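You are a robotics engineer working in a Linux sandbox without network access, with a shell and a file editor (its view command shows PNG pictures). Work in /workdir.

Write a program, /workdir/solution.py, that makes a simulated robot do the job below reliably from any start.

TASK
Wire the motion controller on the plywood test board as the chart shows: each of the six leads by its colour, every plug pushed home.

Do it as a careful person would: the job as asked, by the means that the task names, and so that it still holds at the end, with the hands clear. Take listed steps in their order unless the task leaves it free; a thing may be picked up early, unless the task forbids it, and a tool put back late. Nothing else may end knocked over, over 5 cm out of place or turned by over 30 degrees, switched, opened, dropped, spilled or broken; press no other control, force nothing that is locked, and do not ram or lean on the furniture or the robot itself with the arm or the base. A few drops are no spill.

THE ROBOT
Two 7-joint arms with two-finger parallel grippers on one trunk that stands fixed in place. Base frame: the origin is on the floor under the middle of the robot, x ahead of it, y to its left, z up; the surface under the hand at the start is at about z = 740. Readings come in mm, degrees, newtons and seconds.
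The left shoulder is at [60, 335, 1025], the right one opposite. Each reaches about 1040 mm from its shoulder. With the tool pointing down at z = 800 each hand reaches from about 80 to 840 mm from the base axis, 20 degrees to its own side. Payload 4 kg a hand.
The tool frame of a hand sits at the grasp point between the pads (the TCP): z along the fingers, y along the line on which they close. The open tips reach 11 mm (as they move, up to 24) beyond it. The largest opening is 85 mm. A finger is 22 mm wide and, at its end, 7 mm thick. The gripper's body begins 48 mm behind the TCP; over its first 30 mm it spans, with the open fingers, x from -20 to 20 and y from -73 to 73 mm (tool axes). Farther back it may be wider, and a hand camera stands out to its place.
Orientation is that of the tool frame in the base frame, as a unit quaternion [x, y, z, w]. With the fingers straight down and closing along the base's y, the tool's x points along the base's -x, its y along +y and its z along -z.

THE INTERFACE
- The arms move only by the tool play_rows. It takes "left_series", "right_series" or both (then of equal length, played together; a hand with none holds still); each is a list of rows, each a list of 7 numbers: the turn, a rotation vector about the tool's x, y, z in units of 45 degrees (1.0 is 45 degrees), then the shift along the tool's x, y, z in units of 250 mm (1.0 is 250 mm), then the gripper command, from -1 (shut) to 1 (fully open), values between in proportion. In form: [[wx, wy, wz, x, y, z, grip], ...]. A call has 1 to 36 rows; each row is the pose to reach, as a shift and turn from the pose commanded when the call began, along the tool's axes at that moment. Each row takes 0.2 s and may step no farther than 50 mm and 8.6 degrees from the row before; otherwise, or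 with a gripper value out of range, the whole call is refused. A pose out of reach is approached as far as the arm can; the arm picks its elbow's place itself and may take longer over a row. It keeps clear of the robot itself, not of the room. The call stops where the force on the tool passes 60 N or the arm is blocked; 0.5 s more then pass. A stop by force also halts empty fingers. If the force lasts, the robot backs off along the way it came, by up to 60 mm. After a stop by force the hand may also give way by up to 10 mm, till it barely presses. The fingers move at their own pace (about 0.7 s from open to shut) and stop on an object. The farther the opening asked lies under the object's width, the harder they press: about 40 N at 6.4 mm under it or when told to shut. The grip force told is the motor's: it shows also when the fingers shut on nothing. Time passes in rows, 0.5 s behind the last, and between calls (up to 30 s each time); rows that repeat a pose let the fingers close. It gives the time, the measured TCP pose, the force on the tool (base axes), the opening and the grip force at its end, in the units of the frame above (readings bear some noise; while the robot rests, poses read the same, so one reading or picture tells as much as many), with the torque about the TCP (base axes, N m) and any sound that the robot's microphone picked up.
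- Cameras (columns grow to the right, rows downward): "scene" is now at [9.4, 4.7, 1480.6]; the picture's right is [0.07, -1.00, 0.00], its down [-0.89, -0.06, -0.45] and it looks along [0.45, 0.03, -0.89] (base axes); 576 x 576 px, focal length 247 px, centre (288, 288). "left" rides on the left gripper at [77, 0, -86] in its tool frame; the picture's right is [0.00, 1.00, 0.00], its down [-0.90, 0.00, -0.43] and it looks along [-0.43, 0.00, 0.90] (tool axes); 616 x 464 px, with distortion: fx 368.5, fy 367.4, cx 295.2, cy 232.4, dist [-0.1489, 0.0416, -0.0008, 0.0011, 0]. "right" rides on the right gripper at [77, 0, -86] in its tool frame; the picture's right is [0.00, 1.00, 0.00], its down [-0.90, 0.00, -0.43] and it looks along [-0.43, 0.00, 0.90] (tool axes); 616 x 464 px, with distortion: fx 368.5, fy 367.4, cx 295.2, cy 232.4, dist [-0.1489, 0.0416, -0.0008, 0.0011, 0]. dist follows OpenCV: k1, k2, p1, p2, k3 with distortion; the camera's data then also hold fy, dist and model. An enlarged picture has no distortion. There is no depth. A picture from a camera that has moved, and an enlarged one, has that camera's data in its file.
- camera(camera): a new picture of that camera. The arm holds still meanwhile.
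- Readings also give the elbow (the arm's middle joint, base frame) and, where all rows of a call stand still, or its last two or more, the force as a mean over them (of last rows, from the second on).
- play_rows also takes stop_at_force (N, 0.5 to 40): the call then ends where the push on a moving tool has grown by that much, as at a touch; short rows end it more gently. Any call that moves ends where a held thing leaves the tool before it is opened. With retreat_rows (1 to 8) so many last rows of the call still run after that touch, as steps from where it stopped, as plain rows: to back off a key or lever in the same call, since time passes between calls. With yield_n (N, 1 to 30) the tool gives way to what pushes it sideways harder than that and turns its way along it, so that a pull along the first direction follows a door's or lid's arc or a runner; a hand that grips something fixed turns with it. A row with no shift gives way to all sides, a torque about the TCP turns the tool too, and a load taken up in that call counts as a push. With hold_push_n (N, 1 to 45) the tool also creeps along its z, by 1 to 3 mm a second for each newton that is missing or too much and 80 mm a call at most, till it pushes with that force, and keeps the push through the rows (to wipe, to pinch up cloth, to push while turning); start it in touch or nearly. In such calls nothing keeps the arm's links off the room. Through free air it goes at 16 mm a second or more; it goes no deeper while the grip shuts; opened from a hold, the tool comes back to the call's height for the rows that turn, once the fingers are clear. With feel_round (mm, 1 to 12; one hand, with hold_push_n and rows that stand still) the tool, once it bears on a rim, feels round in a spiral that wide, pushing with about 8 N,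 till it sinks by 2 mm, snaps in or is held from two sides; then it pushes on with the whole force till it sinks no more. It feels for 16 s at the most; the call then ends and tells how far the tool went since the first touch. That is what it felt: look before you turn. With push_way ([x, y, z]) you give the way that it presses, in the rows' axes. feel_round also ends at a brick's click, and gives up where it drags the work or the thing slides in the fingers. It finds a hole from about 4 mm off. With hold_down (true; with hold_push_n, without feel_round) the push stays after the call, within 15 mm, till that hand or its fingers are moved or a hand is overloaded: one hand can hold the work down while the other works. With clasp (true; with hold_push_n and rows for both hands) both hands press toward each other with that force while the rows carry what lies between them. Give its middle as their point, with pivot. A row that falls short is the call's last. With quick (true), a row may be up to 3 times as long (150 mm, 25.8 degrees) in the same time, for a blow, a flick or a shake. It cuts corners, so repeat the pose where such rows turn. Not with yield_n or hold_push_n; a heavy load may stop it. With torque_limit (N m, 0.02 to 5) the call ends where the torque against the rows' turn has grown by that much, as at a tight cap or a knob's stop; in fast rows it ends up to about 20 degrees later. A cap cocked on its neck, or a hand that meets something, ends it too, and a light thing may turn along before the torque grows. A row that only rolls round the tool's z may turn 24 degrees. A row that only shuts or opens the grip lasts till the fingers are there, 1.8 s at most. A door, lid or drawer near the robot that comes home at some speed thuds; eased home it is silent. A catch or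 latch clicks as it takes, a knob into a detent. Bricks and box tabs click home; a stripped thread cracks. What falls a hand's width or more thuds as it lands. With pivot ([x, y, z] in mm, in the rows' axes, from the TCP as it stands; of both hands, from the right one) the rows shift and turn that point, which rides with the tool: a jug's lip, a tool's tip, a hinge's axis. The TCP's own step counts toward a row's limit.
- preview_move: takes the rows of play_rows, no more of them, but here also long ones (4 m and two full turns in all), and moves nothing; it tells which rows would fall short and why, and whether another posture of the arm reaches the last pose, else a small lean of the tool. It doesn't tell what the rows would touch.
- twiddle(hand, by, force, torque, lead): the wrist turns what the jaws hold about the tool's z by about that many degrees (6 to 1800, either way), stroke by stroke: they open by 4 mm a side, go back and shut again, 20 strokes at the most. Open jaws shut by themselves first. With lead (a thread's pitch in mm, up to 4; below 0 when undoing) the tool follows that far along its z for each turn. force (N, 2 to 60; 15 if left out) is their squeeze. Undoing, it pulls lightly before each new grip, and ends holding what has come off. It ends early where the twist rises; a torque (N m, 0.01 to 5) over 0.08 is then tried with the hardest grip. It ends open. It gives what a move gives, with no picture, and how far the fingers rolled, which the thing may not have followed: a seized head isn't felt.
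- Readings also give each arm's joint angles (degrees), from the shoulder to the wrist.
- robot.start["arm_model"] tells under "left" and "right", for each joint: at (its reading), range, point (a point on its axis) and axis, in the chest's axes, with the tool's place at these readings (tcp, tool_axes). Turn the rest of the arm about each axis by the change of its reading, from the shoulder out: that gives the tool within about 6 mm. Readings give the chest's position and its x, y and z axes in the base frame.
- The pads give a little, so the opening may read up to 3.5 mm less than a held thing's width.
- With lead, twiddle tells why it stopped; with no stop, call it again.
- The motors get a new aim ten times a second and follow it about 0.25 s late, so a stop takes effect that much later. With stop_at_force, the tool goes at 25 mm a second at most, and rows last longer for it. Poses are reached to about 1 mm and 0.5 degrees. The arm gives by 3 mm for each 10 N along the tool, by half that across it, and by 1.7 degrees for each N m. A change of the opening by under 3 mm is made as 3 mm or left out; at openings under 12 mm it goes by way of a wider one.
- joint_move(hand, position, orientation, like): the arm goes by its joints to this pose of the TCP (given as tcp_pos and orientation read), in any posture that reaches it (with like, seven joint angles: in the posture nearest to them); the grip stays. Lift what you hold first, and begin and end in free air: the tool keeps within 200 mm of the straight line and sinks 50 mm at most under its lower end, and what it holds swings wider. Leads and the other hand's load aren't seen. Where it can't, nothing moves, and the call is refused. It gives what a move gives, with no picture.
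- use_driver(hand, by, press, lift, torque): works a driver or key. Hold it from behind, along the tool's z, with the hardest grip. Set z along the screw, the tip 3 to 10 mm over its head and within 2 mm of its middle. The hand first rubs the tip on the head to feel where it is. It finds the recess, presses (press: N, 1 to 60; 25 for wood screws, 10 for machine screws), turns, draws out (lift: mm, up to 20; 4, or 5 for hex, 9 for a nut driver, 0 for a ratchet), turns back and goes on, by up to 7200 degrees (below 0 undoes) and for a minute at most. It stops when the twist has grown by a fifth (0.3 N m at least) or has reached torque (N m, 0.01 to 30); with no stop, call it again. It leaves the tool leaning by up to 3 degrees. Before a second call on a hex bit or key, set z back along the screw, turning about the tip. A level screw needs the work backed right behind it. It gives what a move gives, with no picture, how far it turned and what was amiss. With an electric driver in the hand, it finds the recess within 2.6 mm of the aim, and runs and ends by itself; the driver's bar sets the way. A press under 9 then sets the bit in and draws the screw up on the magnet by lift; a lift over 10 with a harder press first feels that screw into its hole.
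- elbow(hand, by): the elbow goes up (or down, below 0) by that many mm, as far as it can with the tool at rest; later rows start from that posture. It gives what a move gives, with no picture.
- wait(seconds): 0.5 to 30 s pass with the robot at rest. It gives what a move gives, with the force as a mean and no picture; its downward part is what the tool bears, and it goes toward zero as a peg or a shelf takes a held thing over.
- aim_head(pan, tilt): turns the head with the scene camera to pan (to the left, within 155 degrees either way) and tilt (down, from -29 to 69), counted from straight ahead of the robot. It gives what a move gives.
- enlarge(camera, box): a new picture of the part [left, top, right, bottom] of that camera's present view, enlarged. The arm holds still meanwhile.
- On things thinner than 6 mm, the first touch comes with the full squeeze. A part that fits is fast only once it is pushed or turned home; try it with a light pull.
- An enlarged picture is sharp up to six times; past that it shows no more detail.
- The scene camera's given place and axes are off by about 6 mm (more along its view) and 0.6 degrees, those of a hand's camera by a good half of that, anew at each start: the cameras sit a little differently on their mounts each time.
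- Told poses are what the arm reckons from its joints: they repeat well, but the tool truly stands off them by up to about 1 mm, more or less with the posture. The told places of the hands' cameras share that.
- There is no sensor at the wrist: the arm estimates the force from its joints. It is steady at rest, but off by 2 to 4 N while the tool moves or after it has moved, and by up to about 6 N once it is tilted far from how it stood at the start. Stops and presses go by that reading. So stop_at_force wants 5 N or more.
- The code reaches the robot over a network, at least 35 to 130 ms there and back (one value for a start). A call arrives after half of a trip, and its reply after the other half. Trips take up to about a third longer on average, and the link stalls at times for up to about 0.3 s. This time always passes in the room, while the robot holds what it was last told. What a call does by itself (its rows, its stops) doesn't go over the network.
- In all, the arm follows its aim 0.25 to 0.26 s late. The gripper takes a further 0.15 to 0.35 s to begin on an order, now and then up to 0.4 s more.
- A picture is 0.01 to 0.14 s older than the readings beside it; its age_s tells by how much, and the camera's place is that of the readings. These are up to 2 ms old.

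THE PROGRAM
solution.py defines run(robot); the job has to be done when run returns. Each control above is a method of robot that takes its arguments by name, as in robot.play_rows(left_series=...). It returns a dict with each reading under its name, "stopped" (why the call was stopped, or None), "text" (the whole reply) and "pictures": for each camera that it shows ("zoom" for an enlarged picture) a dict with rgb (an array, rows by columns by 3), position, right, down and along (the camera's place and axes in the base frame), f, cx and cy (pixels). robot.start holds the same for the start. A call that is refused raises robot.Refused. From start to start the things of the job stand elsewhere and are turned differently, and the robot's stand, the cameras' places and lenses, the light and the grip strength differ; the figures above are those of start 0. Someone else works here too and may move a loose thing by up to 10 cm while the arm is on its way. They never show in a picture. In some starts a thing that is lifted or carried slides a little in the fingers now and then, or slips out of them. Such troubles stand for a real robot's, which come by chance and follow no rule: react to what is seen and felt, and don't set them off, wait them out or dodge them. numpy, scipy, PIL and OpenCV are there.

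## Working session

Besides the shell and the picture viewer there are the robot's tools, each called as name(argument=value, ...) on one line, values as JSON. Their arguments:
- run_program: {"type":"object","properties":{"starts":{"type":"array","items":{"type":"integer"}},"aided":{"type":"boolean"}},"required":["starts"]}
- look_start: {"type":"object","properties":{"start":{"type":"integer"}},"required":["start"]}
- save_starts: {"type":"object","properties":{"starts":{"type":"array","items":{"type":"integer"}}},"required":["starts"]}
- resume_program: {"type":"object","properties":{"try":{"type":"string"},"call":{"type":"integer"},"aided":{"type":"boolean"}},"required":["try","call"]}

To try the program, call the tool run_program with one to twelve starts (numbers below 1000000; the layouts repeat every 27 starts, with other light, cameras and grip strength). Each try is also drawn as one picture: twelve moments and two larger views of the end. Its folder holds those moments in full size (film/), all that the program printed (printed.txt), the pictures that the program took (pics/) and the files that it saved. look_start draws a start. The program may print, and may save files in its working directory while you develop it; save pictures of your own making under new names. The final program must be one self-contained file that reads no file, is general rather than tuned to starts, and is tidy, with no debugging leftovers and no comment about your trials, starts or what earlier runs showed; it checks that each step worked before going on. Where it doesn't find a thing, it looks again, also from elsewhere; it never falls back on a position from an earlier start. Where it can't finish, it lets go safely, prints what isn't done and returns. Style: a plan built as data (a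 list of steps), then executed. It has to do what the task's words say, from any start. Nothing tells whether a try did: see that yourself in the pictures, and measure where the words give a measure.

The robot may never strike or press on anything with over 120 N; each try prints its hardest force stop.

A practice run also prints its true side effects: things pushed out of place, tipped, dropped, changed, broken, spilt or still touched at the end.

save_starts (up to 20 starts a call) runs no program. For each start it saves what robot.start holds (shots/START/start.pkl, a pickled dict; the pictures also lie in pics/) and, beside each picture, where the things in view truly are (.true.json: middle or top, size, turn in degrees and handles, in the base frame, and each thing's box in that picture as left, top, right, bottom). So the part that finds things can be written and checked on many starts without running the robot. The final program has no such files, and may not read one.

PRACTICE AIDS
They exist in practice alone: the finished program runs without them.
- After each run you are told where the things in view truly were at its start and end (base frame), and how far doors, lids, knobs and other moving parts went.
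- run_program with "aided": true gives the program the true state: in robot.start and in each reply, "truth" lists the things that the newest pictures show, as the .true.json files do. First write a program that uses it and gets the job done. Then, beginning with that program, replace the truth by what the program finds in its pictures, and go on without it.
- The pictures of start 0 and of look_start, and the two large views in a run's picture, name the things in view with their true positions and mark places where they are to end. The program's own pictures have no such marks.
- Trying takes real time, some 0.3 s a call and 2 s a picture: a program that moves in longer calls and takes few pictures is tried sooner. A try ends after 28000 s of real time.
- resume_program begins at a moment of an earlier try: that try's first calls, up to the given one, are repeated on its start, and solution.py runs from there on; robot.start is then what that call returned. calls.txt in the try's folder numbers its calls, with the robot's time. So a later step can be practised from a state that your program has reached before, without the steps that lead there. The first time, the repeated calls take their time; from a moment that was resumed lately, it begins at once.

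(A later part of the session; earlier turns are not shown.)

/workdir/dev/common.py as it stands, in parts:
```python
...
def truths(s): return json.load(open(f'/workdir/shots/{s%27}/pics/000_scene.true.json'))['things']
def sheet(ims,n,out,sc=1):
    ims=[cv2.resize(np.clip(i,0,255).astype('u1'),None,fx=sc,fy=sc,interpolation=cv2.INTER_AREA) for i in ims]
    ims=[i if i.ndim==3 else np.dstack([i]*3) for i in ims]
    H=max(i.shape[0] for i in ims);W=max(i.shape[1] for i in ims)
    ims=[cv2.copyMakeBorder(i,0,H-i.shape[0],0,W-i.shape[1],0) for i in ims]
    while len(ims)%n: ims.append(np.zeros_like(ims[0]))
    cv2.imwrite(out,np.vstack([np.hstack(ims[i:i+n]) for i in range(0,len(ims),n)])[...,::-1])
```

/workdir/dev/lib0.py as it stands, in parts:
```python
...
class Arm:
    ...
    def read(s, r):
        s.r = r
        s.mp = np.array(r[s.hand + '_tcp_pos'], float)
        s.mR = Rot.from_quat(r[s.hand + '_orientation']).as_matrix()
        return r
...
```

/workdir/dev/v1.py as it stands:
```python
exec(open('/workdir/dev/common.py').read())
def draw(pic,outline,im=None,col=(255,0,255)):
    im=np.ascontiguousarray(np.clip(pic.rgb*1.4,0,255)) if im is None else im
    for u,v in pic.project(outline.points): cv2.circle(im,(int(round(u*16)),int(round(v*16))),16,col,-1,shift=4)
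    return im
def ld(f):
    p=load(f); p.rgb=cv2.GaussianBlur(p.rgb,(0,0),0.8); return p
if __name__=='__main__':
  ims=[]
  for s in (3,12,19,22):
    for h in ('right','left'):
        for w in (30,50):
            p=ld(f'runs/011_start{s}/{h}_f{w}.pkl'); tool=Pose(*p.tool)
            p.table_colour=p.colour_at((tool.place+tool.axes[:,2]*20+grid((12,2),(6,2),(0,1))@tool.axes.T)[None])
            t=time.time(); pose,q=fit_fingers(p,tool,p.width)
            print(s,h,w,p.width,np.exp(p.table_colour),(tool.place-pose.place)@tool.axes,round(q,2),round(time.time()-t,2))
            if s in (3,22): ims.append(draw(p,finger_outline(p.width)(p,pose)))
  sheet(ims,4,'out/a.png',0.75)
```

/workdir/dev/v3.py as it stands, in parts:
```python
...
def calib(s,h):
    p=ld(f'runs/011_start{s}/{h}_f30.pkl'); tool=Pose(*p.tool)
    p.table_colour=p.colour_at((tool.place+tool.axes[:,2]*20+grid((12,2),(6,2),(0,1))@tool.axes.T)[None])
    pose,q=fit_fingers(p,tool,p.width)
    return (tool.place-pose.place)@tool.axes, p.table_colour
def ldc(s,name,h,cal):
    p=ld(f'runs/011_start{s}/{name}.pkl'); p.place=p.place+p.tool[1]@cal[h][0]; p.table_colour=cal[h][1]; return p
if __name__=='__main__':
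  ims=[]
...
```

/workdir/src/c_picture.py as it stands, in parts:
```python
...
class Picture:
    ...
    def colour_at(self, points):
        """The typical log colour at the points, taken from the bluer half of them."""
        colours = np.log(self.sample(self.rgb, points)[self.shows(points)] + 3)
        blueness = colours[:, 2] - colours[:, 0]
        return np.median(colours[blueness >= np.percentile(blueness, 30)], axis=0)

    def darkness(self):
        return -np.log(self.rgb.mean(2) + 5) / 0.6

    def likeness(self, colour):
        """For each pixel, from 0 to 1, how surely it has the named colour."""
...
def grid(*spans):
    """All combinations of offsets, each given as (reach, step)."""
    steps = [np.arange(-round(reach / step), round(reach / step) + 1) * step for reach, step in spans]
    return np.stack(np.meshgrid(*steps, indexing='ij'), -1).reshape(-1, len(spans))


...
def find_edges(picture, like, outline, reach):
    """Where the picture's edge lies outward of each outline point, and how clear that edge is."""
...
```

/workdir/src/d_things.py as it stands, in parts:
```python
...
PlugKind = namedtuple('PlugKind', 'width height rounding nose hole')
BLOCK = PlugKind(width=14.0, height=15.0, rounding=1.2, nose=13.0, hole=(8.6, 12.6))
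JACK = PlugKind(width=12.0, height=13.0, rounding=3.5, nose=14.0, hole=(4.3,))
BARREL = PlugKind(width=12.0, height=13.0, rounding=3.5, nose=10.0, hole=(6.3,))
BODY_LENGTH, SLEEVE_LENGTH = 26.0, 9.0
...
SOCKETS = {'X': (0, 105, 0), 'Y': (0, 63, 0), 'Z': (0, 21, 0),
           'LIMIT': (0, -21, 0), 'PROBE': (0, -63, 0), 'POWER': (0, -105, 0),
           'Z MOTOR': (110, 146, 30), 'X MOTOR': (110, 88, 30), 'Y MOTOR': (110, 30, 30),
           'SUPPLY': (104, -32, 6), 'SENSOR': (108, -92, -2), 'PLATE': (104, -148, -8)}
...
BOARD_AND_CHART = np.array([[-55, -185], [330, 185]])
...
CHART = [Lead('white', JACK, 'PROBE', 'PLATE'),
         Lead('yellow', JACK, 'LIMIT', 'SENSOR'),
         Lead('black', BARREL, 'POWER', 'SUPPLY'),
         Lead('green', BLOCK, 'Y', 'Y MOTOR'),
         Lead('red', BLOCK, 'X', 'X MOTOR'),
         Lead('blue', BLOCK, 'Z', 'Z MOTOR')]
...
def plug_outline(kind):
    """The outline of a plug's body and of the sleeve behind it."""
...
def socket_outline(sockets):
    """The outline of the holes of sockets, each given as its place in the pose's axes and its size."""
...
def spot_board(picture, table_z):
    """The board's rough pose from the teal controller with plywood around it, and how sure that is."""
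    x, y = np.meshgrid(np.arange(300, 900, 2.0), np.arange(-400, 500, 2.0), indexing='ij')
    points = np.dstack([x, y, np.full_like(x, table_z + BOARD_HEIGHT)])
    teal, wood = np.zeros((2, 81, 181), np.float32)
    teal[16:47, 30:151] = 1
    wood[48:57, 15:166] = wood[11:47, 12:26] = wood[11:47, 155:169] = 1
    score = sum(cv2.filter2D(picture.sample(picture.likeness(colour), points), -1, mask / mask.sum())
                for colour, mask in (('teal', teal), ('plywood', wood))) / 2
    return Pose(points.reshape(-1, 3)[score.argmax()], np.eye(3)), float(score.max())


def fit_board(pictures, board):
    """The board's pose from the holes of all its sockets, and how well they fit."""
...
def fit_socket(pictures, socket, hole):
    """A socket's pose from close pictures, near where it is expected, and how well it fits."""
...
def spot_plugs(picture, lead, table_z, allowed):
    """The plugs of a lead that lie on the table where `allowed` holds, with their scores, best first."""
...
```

View /workdir/out/a.png

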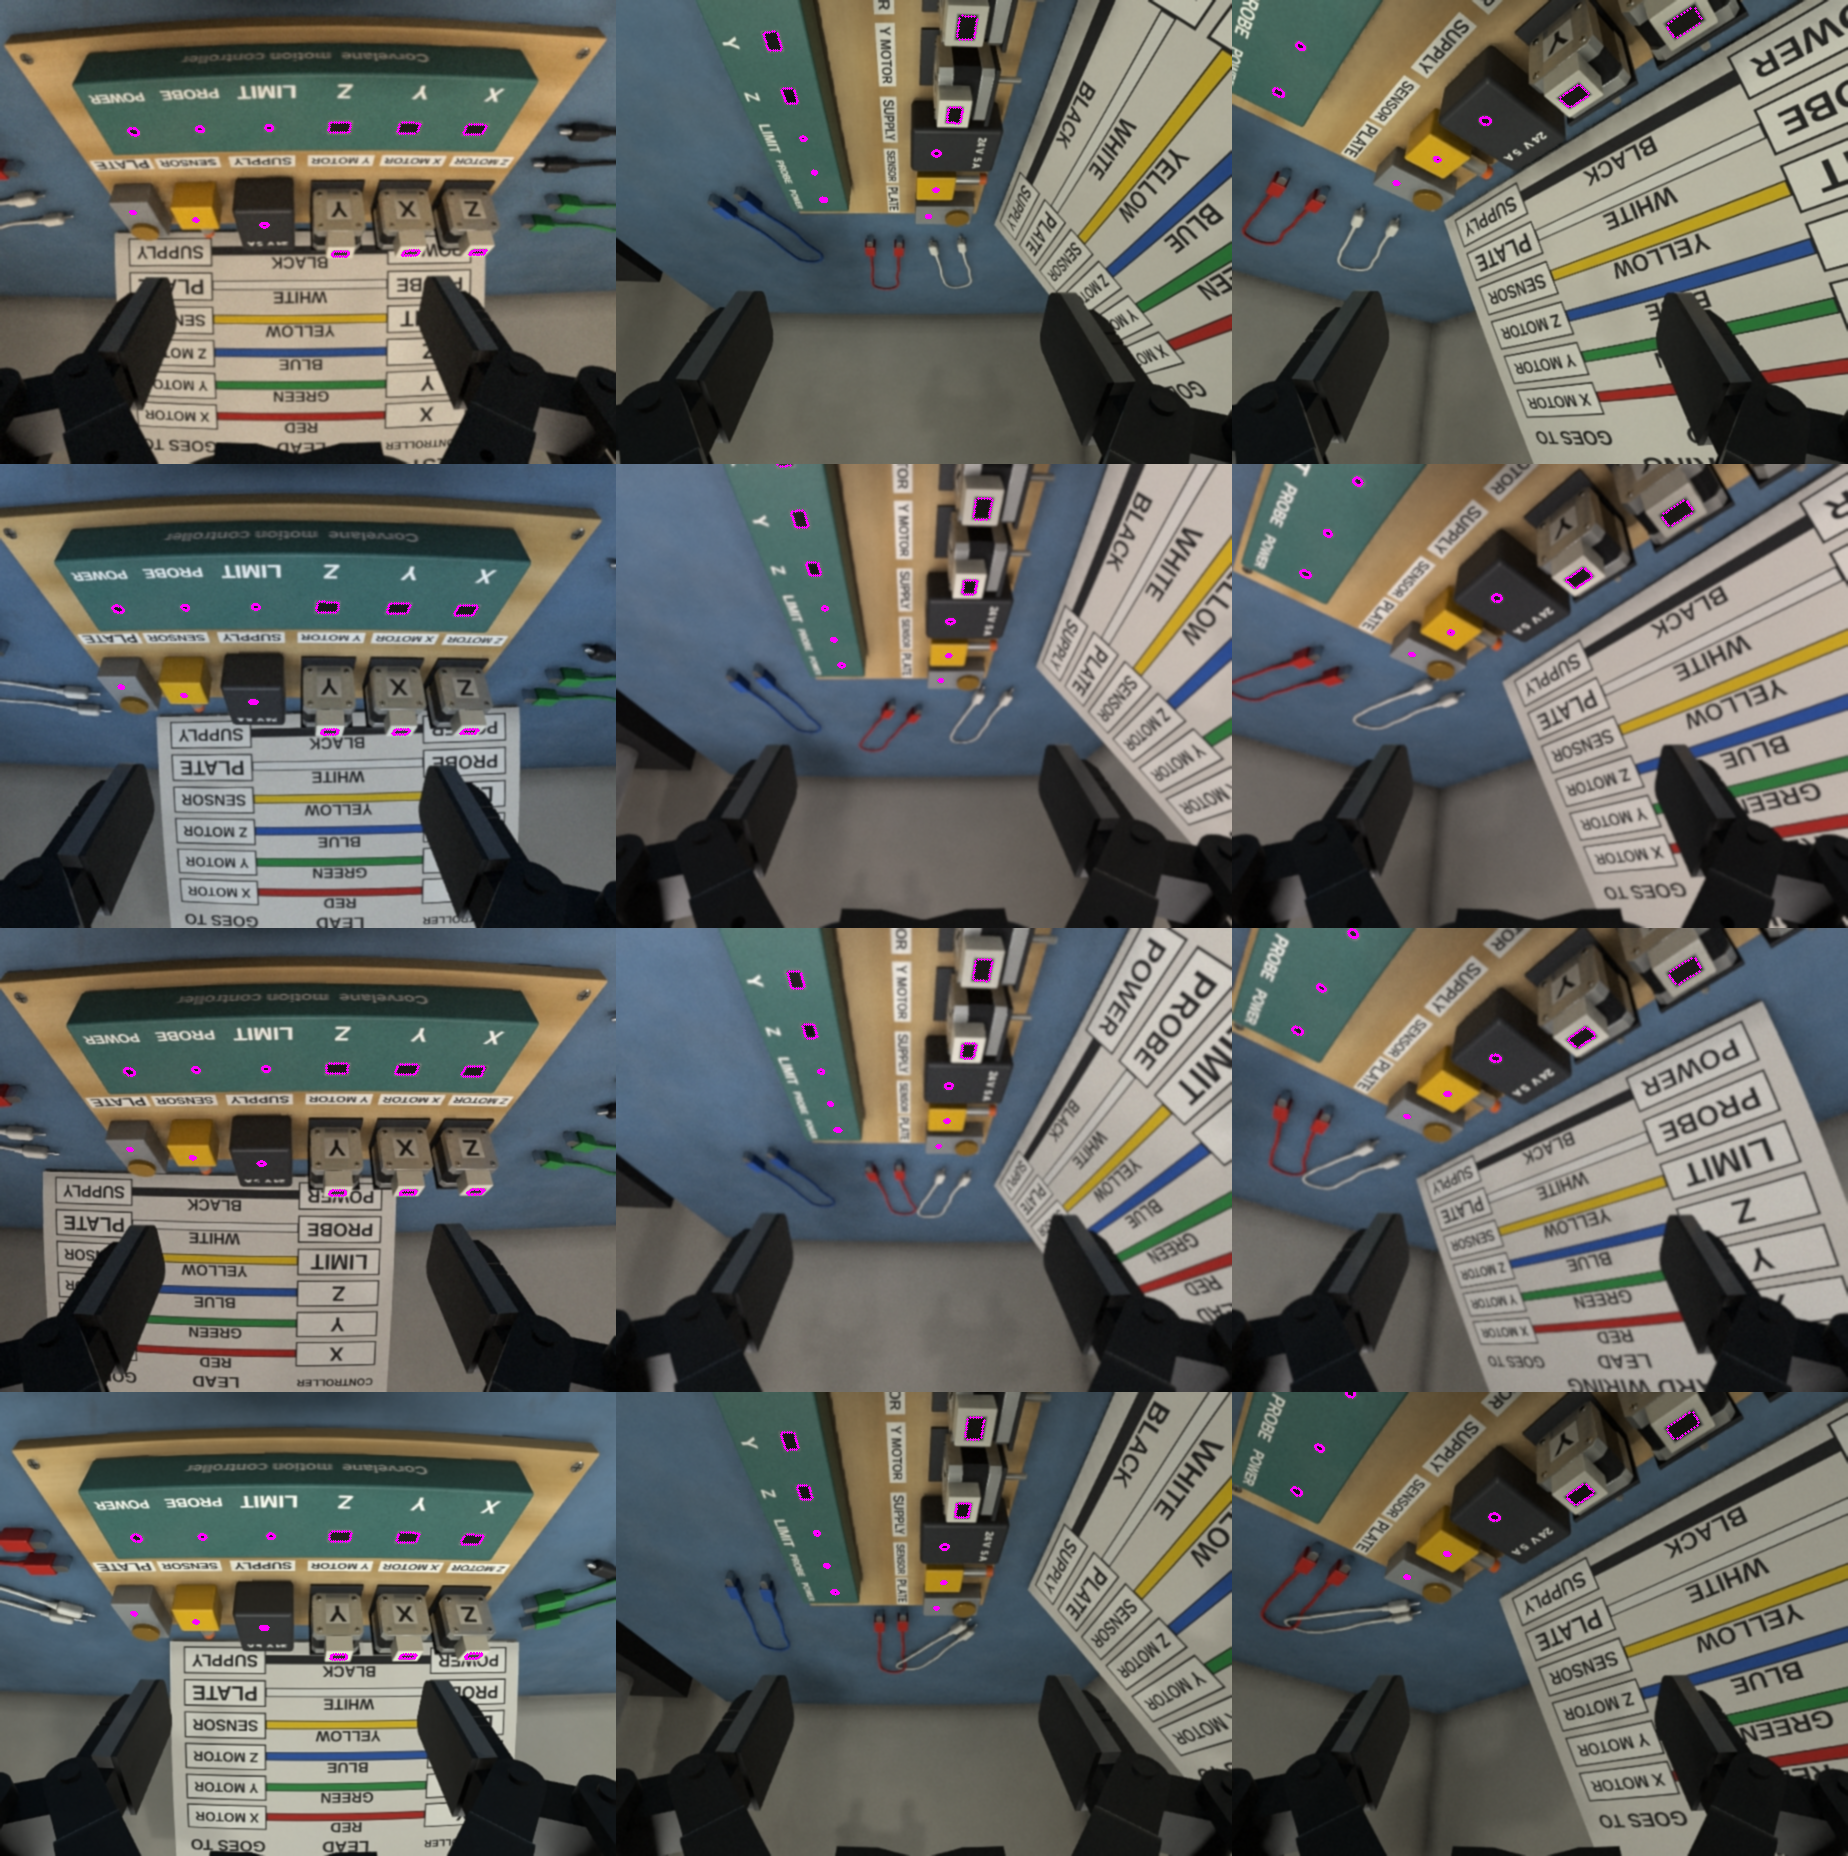

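```bash
cd /workdir; python3 - <<'E'
s=open('src/d_things.py').read()
s=s.replace("""    teal[16:47, 30:151] = 1
    wood[48:57, 15:166] = wood[11:47, 12:26] = wood[11:47, 155:169] = 1""","""    teal[25:56, 30:151] = 1
    wood[57:66, 15:166] = wood[20:56, 12:26] = wood[20:56, 155:169] = 1""")
open('src/d_things.py','w').write(s)
E
cat > dev/v4.py <<'E'
exec(open('/workdir/dev/v3.py').read().split("\nif __name__")[0])
HOLES={n:l.kind.hole for l in CHART for n in (l.controller,l.device)}
ims=[]
for s in (3,12,19,22):
    cal={h:calib(s,h) for h in ('right','left')}
    sc=ld(f'runs/011_start{s}/scene.pkl')
    sc.table_colour=sc.colour_at((np.array([400,50,740.])+grid((60,4),(250,4),(0,1)))[None])
    B,q=spot_board(sc,740); B,q=fit_board([ldc(s,'right_s0','right',cal)],B)
    for h,n,N in [('right',k,k) for k in ('X','LIMIT','POWER')]+[('left',k,K) for k,K in (('PLATE','PLATE'),('SENSOR','SENSOR'),('SUPPLY','SUPPLY'),('YM','Y MOTOR'),('ZM','Z MOTOR'))]:
        p=ldc(s,h+'_'+n,h,cal); e=Pose(B.place+B.axes@SOCKETS[N],B.axes); t=time.time()
        f,q=fit_socket([p],e,HOLES[N]); print(s,N,f.place-e.place,round(q,2),round(time.time()-t,2))
        ims.append(draw(p,socket_outline([(np.zeros(3),HOLES[N])])(p,f),np.ascontiguousarray(p.rgb)))
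sheet(ims,8,'out/a.png',0.4)
E
python3 dev/v4.py
```

```text
3 X [-2.16  0.85  4.22] 0.62 0.06
3 LIMIT [ 1.43 -0.05  0.76] 0.71 0.06
3 POWER [-3.17  0.33  4.7 ] 0.79 0.05
3 PLATE [1.26 5.53 4.07] 1.0 0.06
3 SENSOR [1.73 5.91 3.93] 1.0 0.05
3 SUPPLY [2.27 5.06 3.2 ] 1.0 0.06
3 Y MOTOR [5.93 5.53 3.11] 0.65 0.06
3 Z MOTOR [6.7  5.07 2.66] 0.65 0.06
12 X [-3.56  0.54  4.05] 1.0 0.06
12 LIMIT [-2.81  0.08  4.23] 1.0 0.06
12 POWER [-1.39 -0.29  4.1 ] 1.0 0.05
12 PLATE [1.01 4.9  3.76] 1.0 0.05
12 SENSOR [0.78 4.55 3.78] 1.0 0.06
12 SUPPLY [-0.05  4.48  3.77] 1.0 0.05
12 Y MOTOR [2.84 4.86 4.05] 1.0 0.06
12 Z MOTOR [1.56 5.02 2.93] 1.0 0.06
19 X [-3.09  0.22  4.97] 1.0 0.06
19 LIMIT [-3.36  0.46  4.43] 1.0 0.06
19 POWER [-3.88  0.37  4.37] 1.0 0.06
19 PLATE [0.19 4.63 4.2 ] 1.0 0.06
19 SENSOR [0.34 4.61 4.12] 1.0 0.06
19 SUPPLY [0.89 4.69 3.87] 1.0 0.05
19 Y MOTOR [4.42 4.74 3.47] 1.0 0.06
19 Z MOTOR [5.09 5.04 3.44] 1.0 0.06
22 X [-4.48  0.01  2.93] 1.0 0.06
22 LIMIT [-4.89  0.04  3.95] 1.0 0.05
22 POWER [-4.53  0.13  3.49] 1.0 0.05
22 PLATE [-1.87  7.17  3.9 ] 1.0 0.05
22 SENSOR [-1.85  6.92  3.91] 1.0 0.05
22 SUPPLY [-1.77  6.31  3.4 ] 1.0 0.05
22 Y MOTOR [0.51 7.08 3.49] 1.0 0.06
22 Z MOTOR [0.56 6.58 2.94] 1.0 0.06
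```

View /workdir/out/a.png

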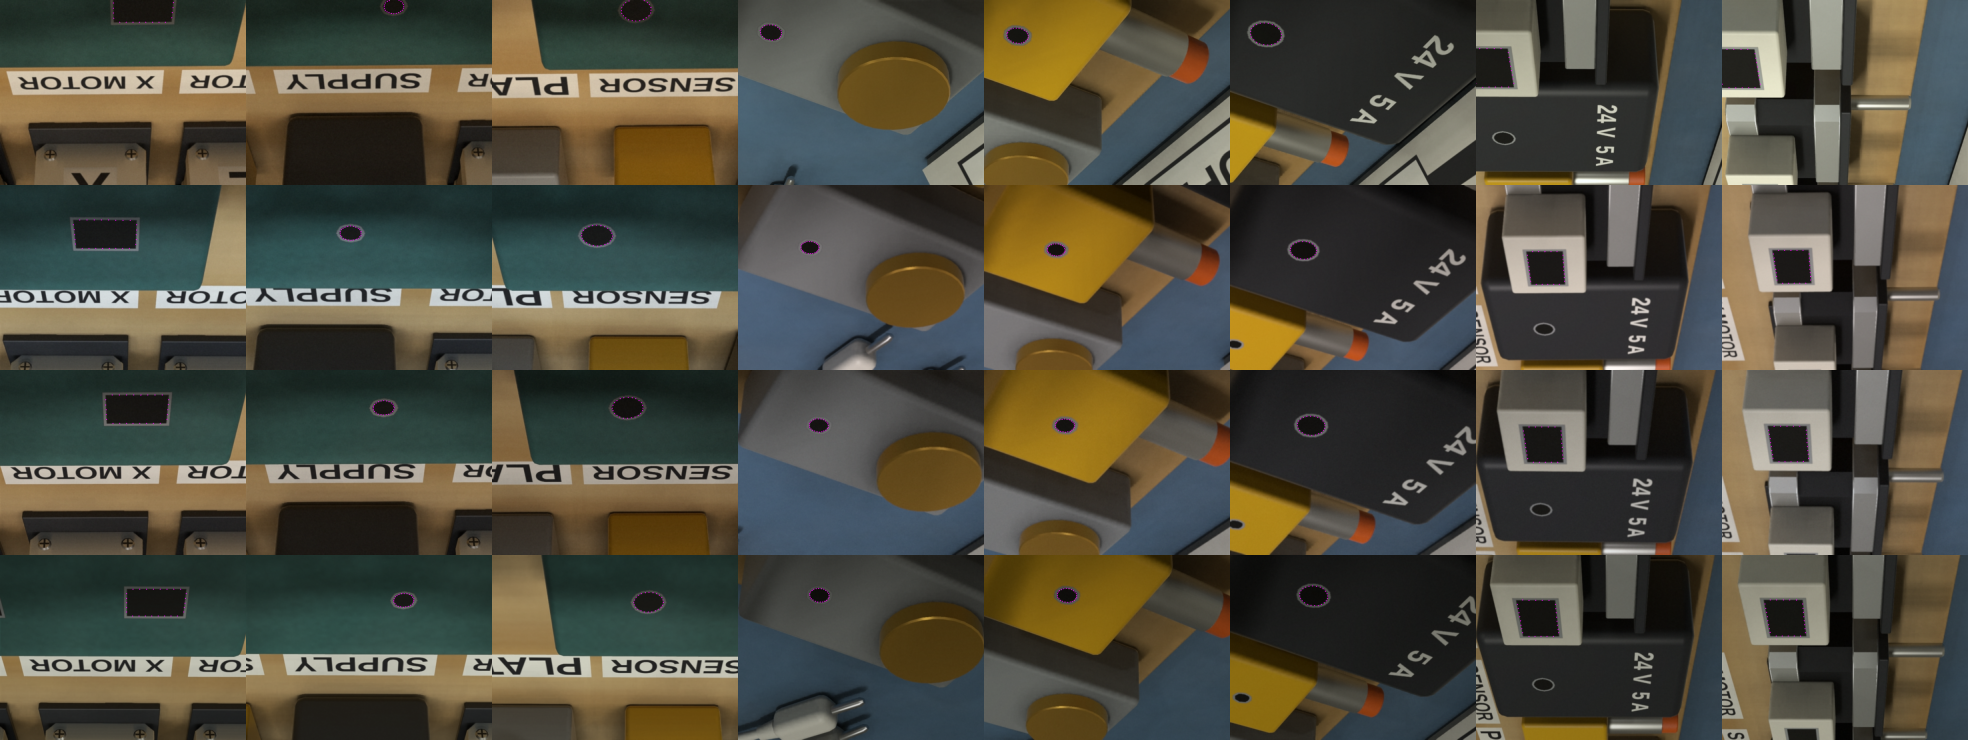

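```bash
cd /workdir; cat > dev/v4.py <<'E'
exec(open('/workdir/dev/v3.py').read().split("\nif __name__")[0])
HOLES={n:l.kind.hole for l in CHART for n in (l.controller,l.device)}
ims=[]
for s in (12,19,22):
    cal={h:calib(s,h) for h in ('right','left')}
    sc=ld(f'runs/011_start{s}/scene.pkl')
    sc.table_colour=sc.colour_at((np.array([400,50,740.])+grid((60,4),(250,4),(0,1)))[None])
    B,q=spot_board(sc,740); B0=B; B,q=fit_board([ldc(s,'right_s0','right',cal)],B); print(B0.place,B.place); B=Pose(B.place*[1,1,0]+[0,0,782],B.axes)
    for h,n,N in [('right',k,k) for k in ('X','LIMIT','POWER')]+[('left',k,K) for k,K in (('PLATE','PLATE'),('SENSOR','SENSOR'),('SUPPLY','SUPPLY'),('YM','Y MOTOR'),('ZM','Z MOTOR'))]:
        p=ldc(s,h+'_'+n,h,cal); e=Pose(B.place+B.axes@SOCKETS[N],B.axes); t=time.time()
        f,q=fit_socket([p],e,HOLES[N]); d=f.place-p.place; f=Pose(p.place+d*(e.place[2]-p.place[2])/d[2],f.axes)
        o=socket_outline([(np.zeros(3),HOLES[N])])(p,f); off,cl,px=find_edges(p,p.darkness(),o,0.8)
        print(s,N,f.place-e.place,round(q,2),'size',HOLES[N],[round(2*off[np.abs(o.outward[:,k])>.8].mean(),2) for k in (0,1)])
E
python3 dev/v4.py
```

```text
[606. 126. 782.] [607.04 126.12 781.76]
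12 X [0.81 0.35 0.  ] 1.0 size (8.6, 12.6) [np.float64(0.47), np.float64(0.56)]
12 LIMIT [ 1.78 -0.11  0.  ] 1.0 size (4.3,) [np.float64(0.13), np.float64(0.29)]
12 POWER [ 3.07 -0.46  0.  ] 1.0 size (6.3,) [np.float64(0.16), np.float64(0.4)]
12 PLATE [2.67 1.3  0.  ] 1.0 size (4.3,) [np.float64(0.04), np.float64(0.18)]
12 SENSOR [2.5  0.88 0.  ] 1.0 size (4.3,) [np.float64(0.08), np.float64(0.17)]
12 SUPPLY [1.62 0.84 0.  ] 1.0 size (6.3,) [np.float64(0.14), np.float64(0.33)]
12 Y MOTOR [2.39 0.29 0.  ] 1.0 size (8.6, 12.6) [np.float64(0.48), np.float64(0.58)]
12 Z MOTOR [1.21 1.82 0.  ] 1.0 size (8.6, 12.6) [np.float64(0.41), np.float64(0.45)]
[558. -28. 782.] [557.42 -25.5  780.77]
19 X [1.15 0.35 0.  ] 1.0 size (8.6, 12.6) [np.float64(0.46), np.float64(0.54)]
19 LIMIT [0.21 0.58 0.  ] 1.0 size (4.3,) [np.float64(0.11), np.float64(0.28)]
19 POWER [-0.4   0.49  0.  ] 1.0 size (6.3,) [np.float64(0.11), np.float64(0.37)]
19 PLATE [1.63 1.68 0.  ] 1.0 size (4.3,) [np.float64(0.09), np.float64(0.21)]
19 SENSOR [1.73 1.77 0.  ] 1.0 size (4.3,) [np.float64(0.08), np.float64(0.19)]
19 SUPPLY [2.14 2.08 0.  ] 1.0 size (6.3,) [np.float64(0.13), np.float64(0.27)]
19 Y MOTOR [4.14 2.13 0.  ] 1.0 size (8.6, 12.6) [np.float64(0.46), np.float64(0.41)]
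19 Z MOTOR [4.84 2.51 0.  ] 1.0 size (8.6, 12.6) [np.float64(0.45), np.float64(0.41)]
[606. 118. 782.] [609.85 124.58 783.9 ]
22 X [1.04 0.34 0.  ] 1.0 size (8.6, 12.6) [np.float64(0.61), np.float64(0.59)]
22 LIMIT [1.71 0.51 0.  ] 1.0 size (4.3,) [np.float64(0.2), np.float64(0.33)]
22 POWER [1.55 0.47 0.  ] 1.0 size (6.3,) [np.float64(0.25), np.float64(0.44)]
22 PLATE [0.6  1.51 0.  ] 1.0 size (4.3,) [np.float64(0.22), np.float64(0.32)]
22 SENSOR [0.64 1.26 0.  ] 1.0 size (4.3,) [np.float64(0.22), np.float64(0.32)]
22 SUPPLY [0.52 1.11 0.  ] 1.0 size (6.3,) [np.float64(0.32), np.float64(0.48)]
22 Y MOTOR [-0.42  0.89  0.  ] 1.0 size (8.6, 12.6) [np.float64(0.68), np.float64(0.71)]
22 Z MOTOR [-0.22  1.07  0.  ] 1.0 size (8.6, 12.6) [np.float64(0.67), np.float64(0.68)]
```

```bash
cd /workdir; sed -i 's/hole=(8.6, 12.6)/hole=(9.1, 13.1)/; s/hole=(4.3,)/hole=(4.5,)/; s/hole=(6.3,)/hole=(6.6,)/' src/d_things.py
cat > dev/v5.py <<'E'
exec(open('/workdir/dev/v3.py').read().split("\nif __name__")[0])
def centre_truth(s,col):
    return [(np.array(t['centre']),t['yaw']) for t in truths(s) if t['name']==col+' plug']
def report(s,lead,found):
    out=[]
    for sc,pose in found:
        ts=centre_truth(s,lead.colour); c=pose.place-8.5*pose.axes[:,2]; yaw=math.degrees(math.atan2(pose.axes[1,2],pose.axes[0,2]))
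        if ts:
            t,y=min(ts,key=lambda t:np.linalg.norm(t[0]-c)); out.append(f'{sc:.2f} d={(c-t)[:2]} yaw={yaw:.0f} dy={(yaw-y+90)%180-90:.0f}')
        else: out.append(f'{sc:.2f} at={c[:2]} yaw={yaw:.0f}')
    return ' | '.join(out)
if __name__=='__main__':
  ims=[]
  for s in (3,12,19,22):
    sc=ld(f'runs/011_start{s}/scene.pkl')
    tc=sc.table_colour=sc.colour_at((np.array([400,50,740.])+grid((60,4),(250,4),(0,1)))[None])
    B,q=spot_board(sc,740)
    def allowed(p):
        r=p[...,:2]-B.place[:2]; return ~np.all((r>BOARD_AND_CHART[0])&(r<BOARD_AND_CHART[1]),-1)&(r[...,0]>-340)&(r[...,0]<400)&(np.abs(r[...,1])<560)
    for n in ('sl','sr'):
        p=ld(f'runs/011_start{s}/{n}.pkl'); p.table_colour=p.colour_at((np.array([B.place[0]-50,B.place[1]+(260 if n=='sl' else -260),740.])+grid((200,4),(150,4),(0,1)))[None]); im=np.ascontiguousarray(p.rgb.copy())
        print(s,n,np.exp(tc),np.exp(p.table_colour))
        for lead in CHART:
            t=time.time(); f=spot_plugs(p,lead,740,allowed)
            if f: print('   ',lead.colour,report(s,lead,f),round(time.time()-t,2))
            for _,pose in f: draw(p,plug_outline(lead.kind)(p,pose),im)
        ims.append(im)
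  sheet(ims,4,'out/a.png',0.85)
E
python3 dev/v5.py
```

```text
3 sl [ 96.88 112.89 124.19] [ 80.61  95.17 105.02]
    white 0.52 d=[ 66.1  468.56] yaw=-168 dy=73 | 0.44 d=[229.5 492. ] yaw=0 dy=61 0.53
    yellow 1.00 d=[13.25 -2.4 ] yaw=-120 dy=-14 | 0.99 d=[11.25 -1.4 ] yaw=-120 dy=-5 0.38
    black 0.70 at=[612.47 192.02] yaw=-84 | 0.61 at=[652.97 192.02] yaw=-84 0.45
    green 0.88 d=[-18.97   6.52] yaw=-96 dy=-4 | 0.88 d=[21.53 -0.98] yaw=-96 dy=-4 0.53
3 sr [ 96.88 112.89 124.19] [68.62 81.19 90.2 ]
    white 0.93 d=[ 22.03 -13.52] yaw=96 dy=-8 | 0.89 d=[ 23.53 -13.52] yaw=96 dy=-23 0.48
    black 0.50 at=[ 909.39 -517.17] yaw=156 | 0.45 at=[ 896.61 -583.83] yaw=-24 0.48
    red 0.95 d=[ 16.47 -13.02] yaw=84 dy=-7 | 0.93 d=[ 18.47 -14.02] yaw=84 dy=-14 0.54
    blue 0.84 d=[11.11 -8.22] yaw=108 dy=-12 | 0.83 d=[ 11.61 -10.22] yaw=108 dy=-5 0.53
12 sl [ 89.02 111.07 137.02] [ 66.05  85.23 107.21]
    white 0.54 d=[ 53.47 484.98] yaw=84 dy=1 | 0.50 d=[146.11 710.33] yaw=24 dy=-75 0.47
    yellow 0.94 d=[9.53 2.02] yaw=-96 dy=-10 | 0.93 d=[8.03 2.52] yaw=-96 dy=-0 0.46
    black 0.49 at=[666.11 418.72] yaw=-108 | 0.47 at=[892.49 592.16] yaw=-132 0.49
    green 0.84 d=[12.03  3.52] yaw=-96 dy=-5 | 0.84 d=[13.53  3.02] yaw=-96 dy=-8 0.55
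12 sr [ 89.02 111.07 137.02] [ 69.33  88.47 111.03]
    white 0.91 d=[14.97 -2.52] yaw=84 dy=-15 | 0.90 d=[12.97 -2.52] yaw=84 dy=1 0.49
    red 0.97 d=[ 8.89 -2.72] yaw=72 dy=0 | 0.94 d=[ 9.39 -2.72] yaw=72 dy=-7 0.54
    blue 0.94 d=[ 6.03 -2.52] yaw=96 dy=-17 | 0.93 d=[ 4.53 -2.52] yaw=96 dy=-10 0.54
19 sl [102.16 121.86 140.93] [ 85.38 102.56 119.06]
    white 0.45 d=[236.5 393. ] yaw=0 dy=-88 | 0.44 d=[197.6  390.56] yaw=-168 dy=-76 0.47
    yellow 0.97 d=[11.39 -6.28] yaw=-72 dy=-14 | 0.94 d=[10.39 -6.28] yaw=-72 dy=-4 0.35
    black 0.51 at=[611.89 249.22] yaw=-72 | 0.50 at=[650.89 258.22] yaw=-72 0.34
    green 0.82 d=[ 9.61 -6.78] yaw=-108 dy=-8 | 0.80 d=[10.11 -7.78] yaw=-108 dy=-5 0.52
19 sr [102.16 121.86 140.93] [ 72.46  87.19 101.32]
    white 0.89 d=[15.97 -4.02] yaw=84 dy=1 | 0.86 d=[17.39 -4.72] yaw=72 dy=-16 0.47
    black 0.52 at=[ 781.03 -578.98] yaw=-96 | 0.50 at=[ 900.39 -494.67] yaw=156 0.47
    red 0.82 d=[14.53 -5.52] yaw=96 dy=-19 | 0.81 d=[13.03 -5.52] yaw=96 dy=1 0.51
    blue 0.84 d=[11.61 -5.72] yaw=108 dy=-9 | 0.82 d=[13.11 -5.72] yaw=108 dy=-2 0.5
22 sl [ 80.21  99.25 113.11] [ 70.47  88.91 102.14]
    white 0.53 d=[ 88.47 493.98] yaw=84 dy=28 | 0.46 d=[249.9  545.94] yaw=12 dy=-44 0.47
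    yellow 0.95 d=[ 6.49 -6.34] yaw=-132 dy=-18 | 0.95 d=[ 5.99 -7.34] yaw=-132 dy=-8 0.38
    black 0.73 at=[656.25 396.6 ] yaw=-120 | 0.59 at=[687.11 387.22] yaw=-108 0.47
    green 1.00 d=[10.25 -7.4 ] yaw=-60 dy=-81 | 0.99 d=[11.25 -7.4 ] yaw=-60 dy=55 0.52
22 sr [ 80.21  99.25 113.11] [65.17 81.93 94.35]
    white 0.94 d=[1.25 8.9 ] yaw=60 dy=66 | 0.74 d=[ 17.75 -10.6 ] yaw=60 dy=66 0.47
    red 1.00 d=[13.47 -8.52] yaw=84 dy=-76 | 0.99 d=[13.97 -7.52] yaw=84 dy=86 0.52
    blue 0.99 d=[ 8.97 -6.52] yaw=84 dy=-8 | 0.99 d=[ 8.47 -6.52] yaw=84 dy=-1 0.52
```

View /workdir/out/a.png

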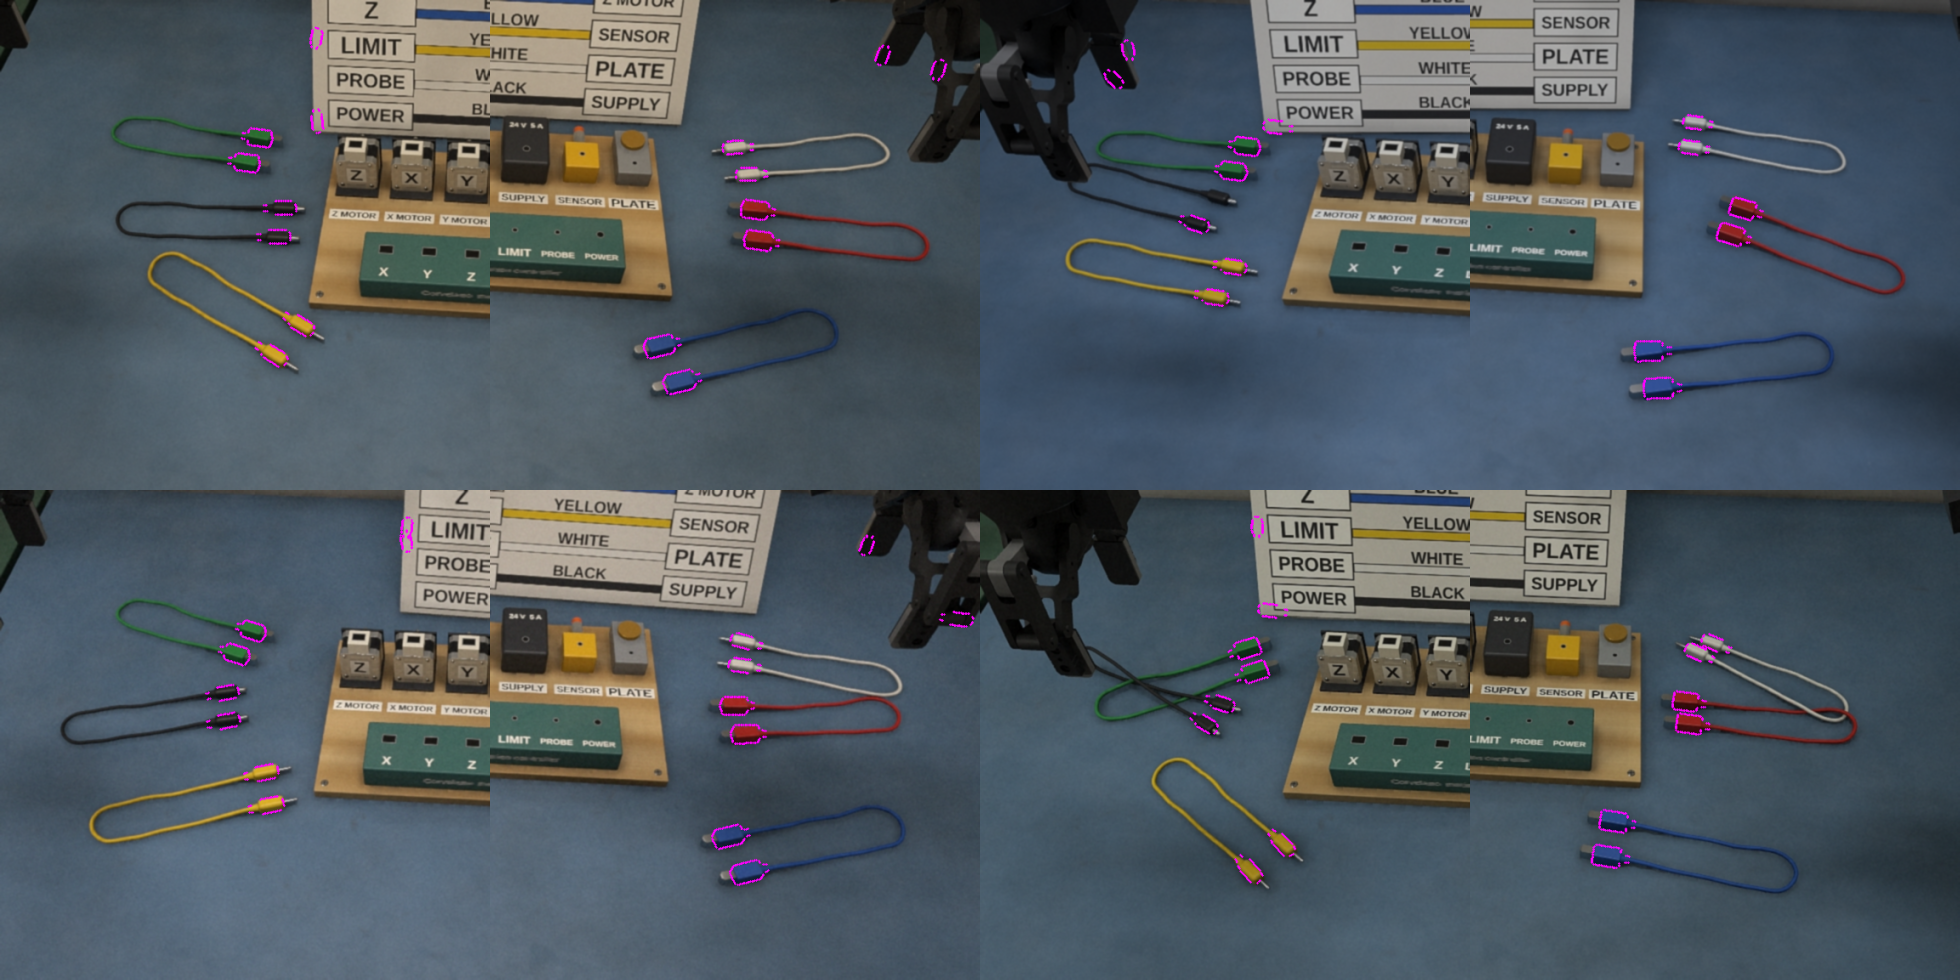

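```bash
cd /workdir; cat > dev/v6.py <<'E'
exec(open('/workdir/dev/v5.py').read().split("\nif __name__")[0])
ims=[]
for s in (3,12,19,22):
    cal={h:calib(s,h) for h in ('right','left')}
    p=ld(f'runs/011_start{s}/sl.pkl'); sc=ld(f'runs/011_start{s}/scene.pkl')
    p.table_colour=sc.colour_at((np.array([400,50,740.])+grid((60,4),(250,4),(0,1)))[None])
    q=ldc(s,'pick_black','left',cal)
    for r in (p,q):
        ims+= [r.rgb*1.5, r.likeness('black')*255]
sheet(ims,4,'out/a.png',0.7)
E
python3 dev/v6.py
```

```text
(no output)
```

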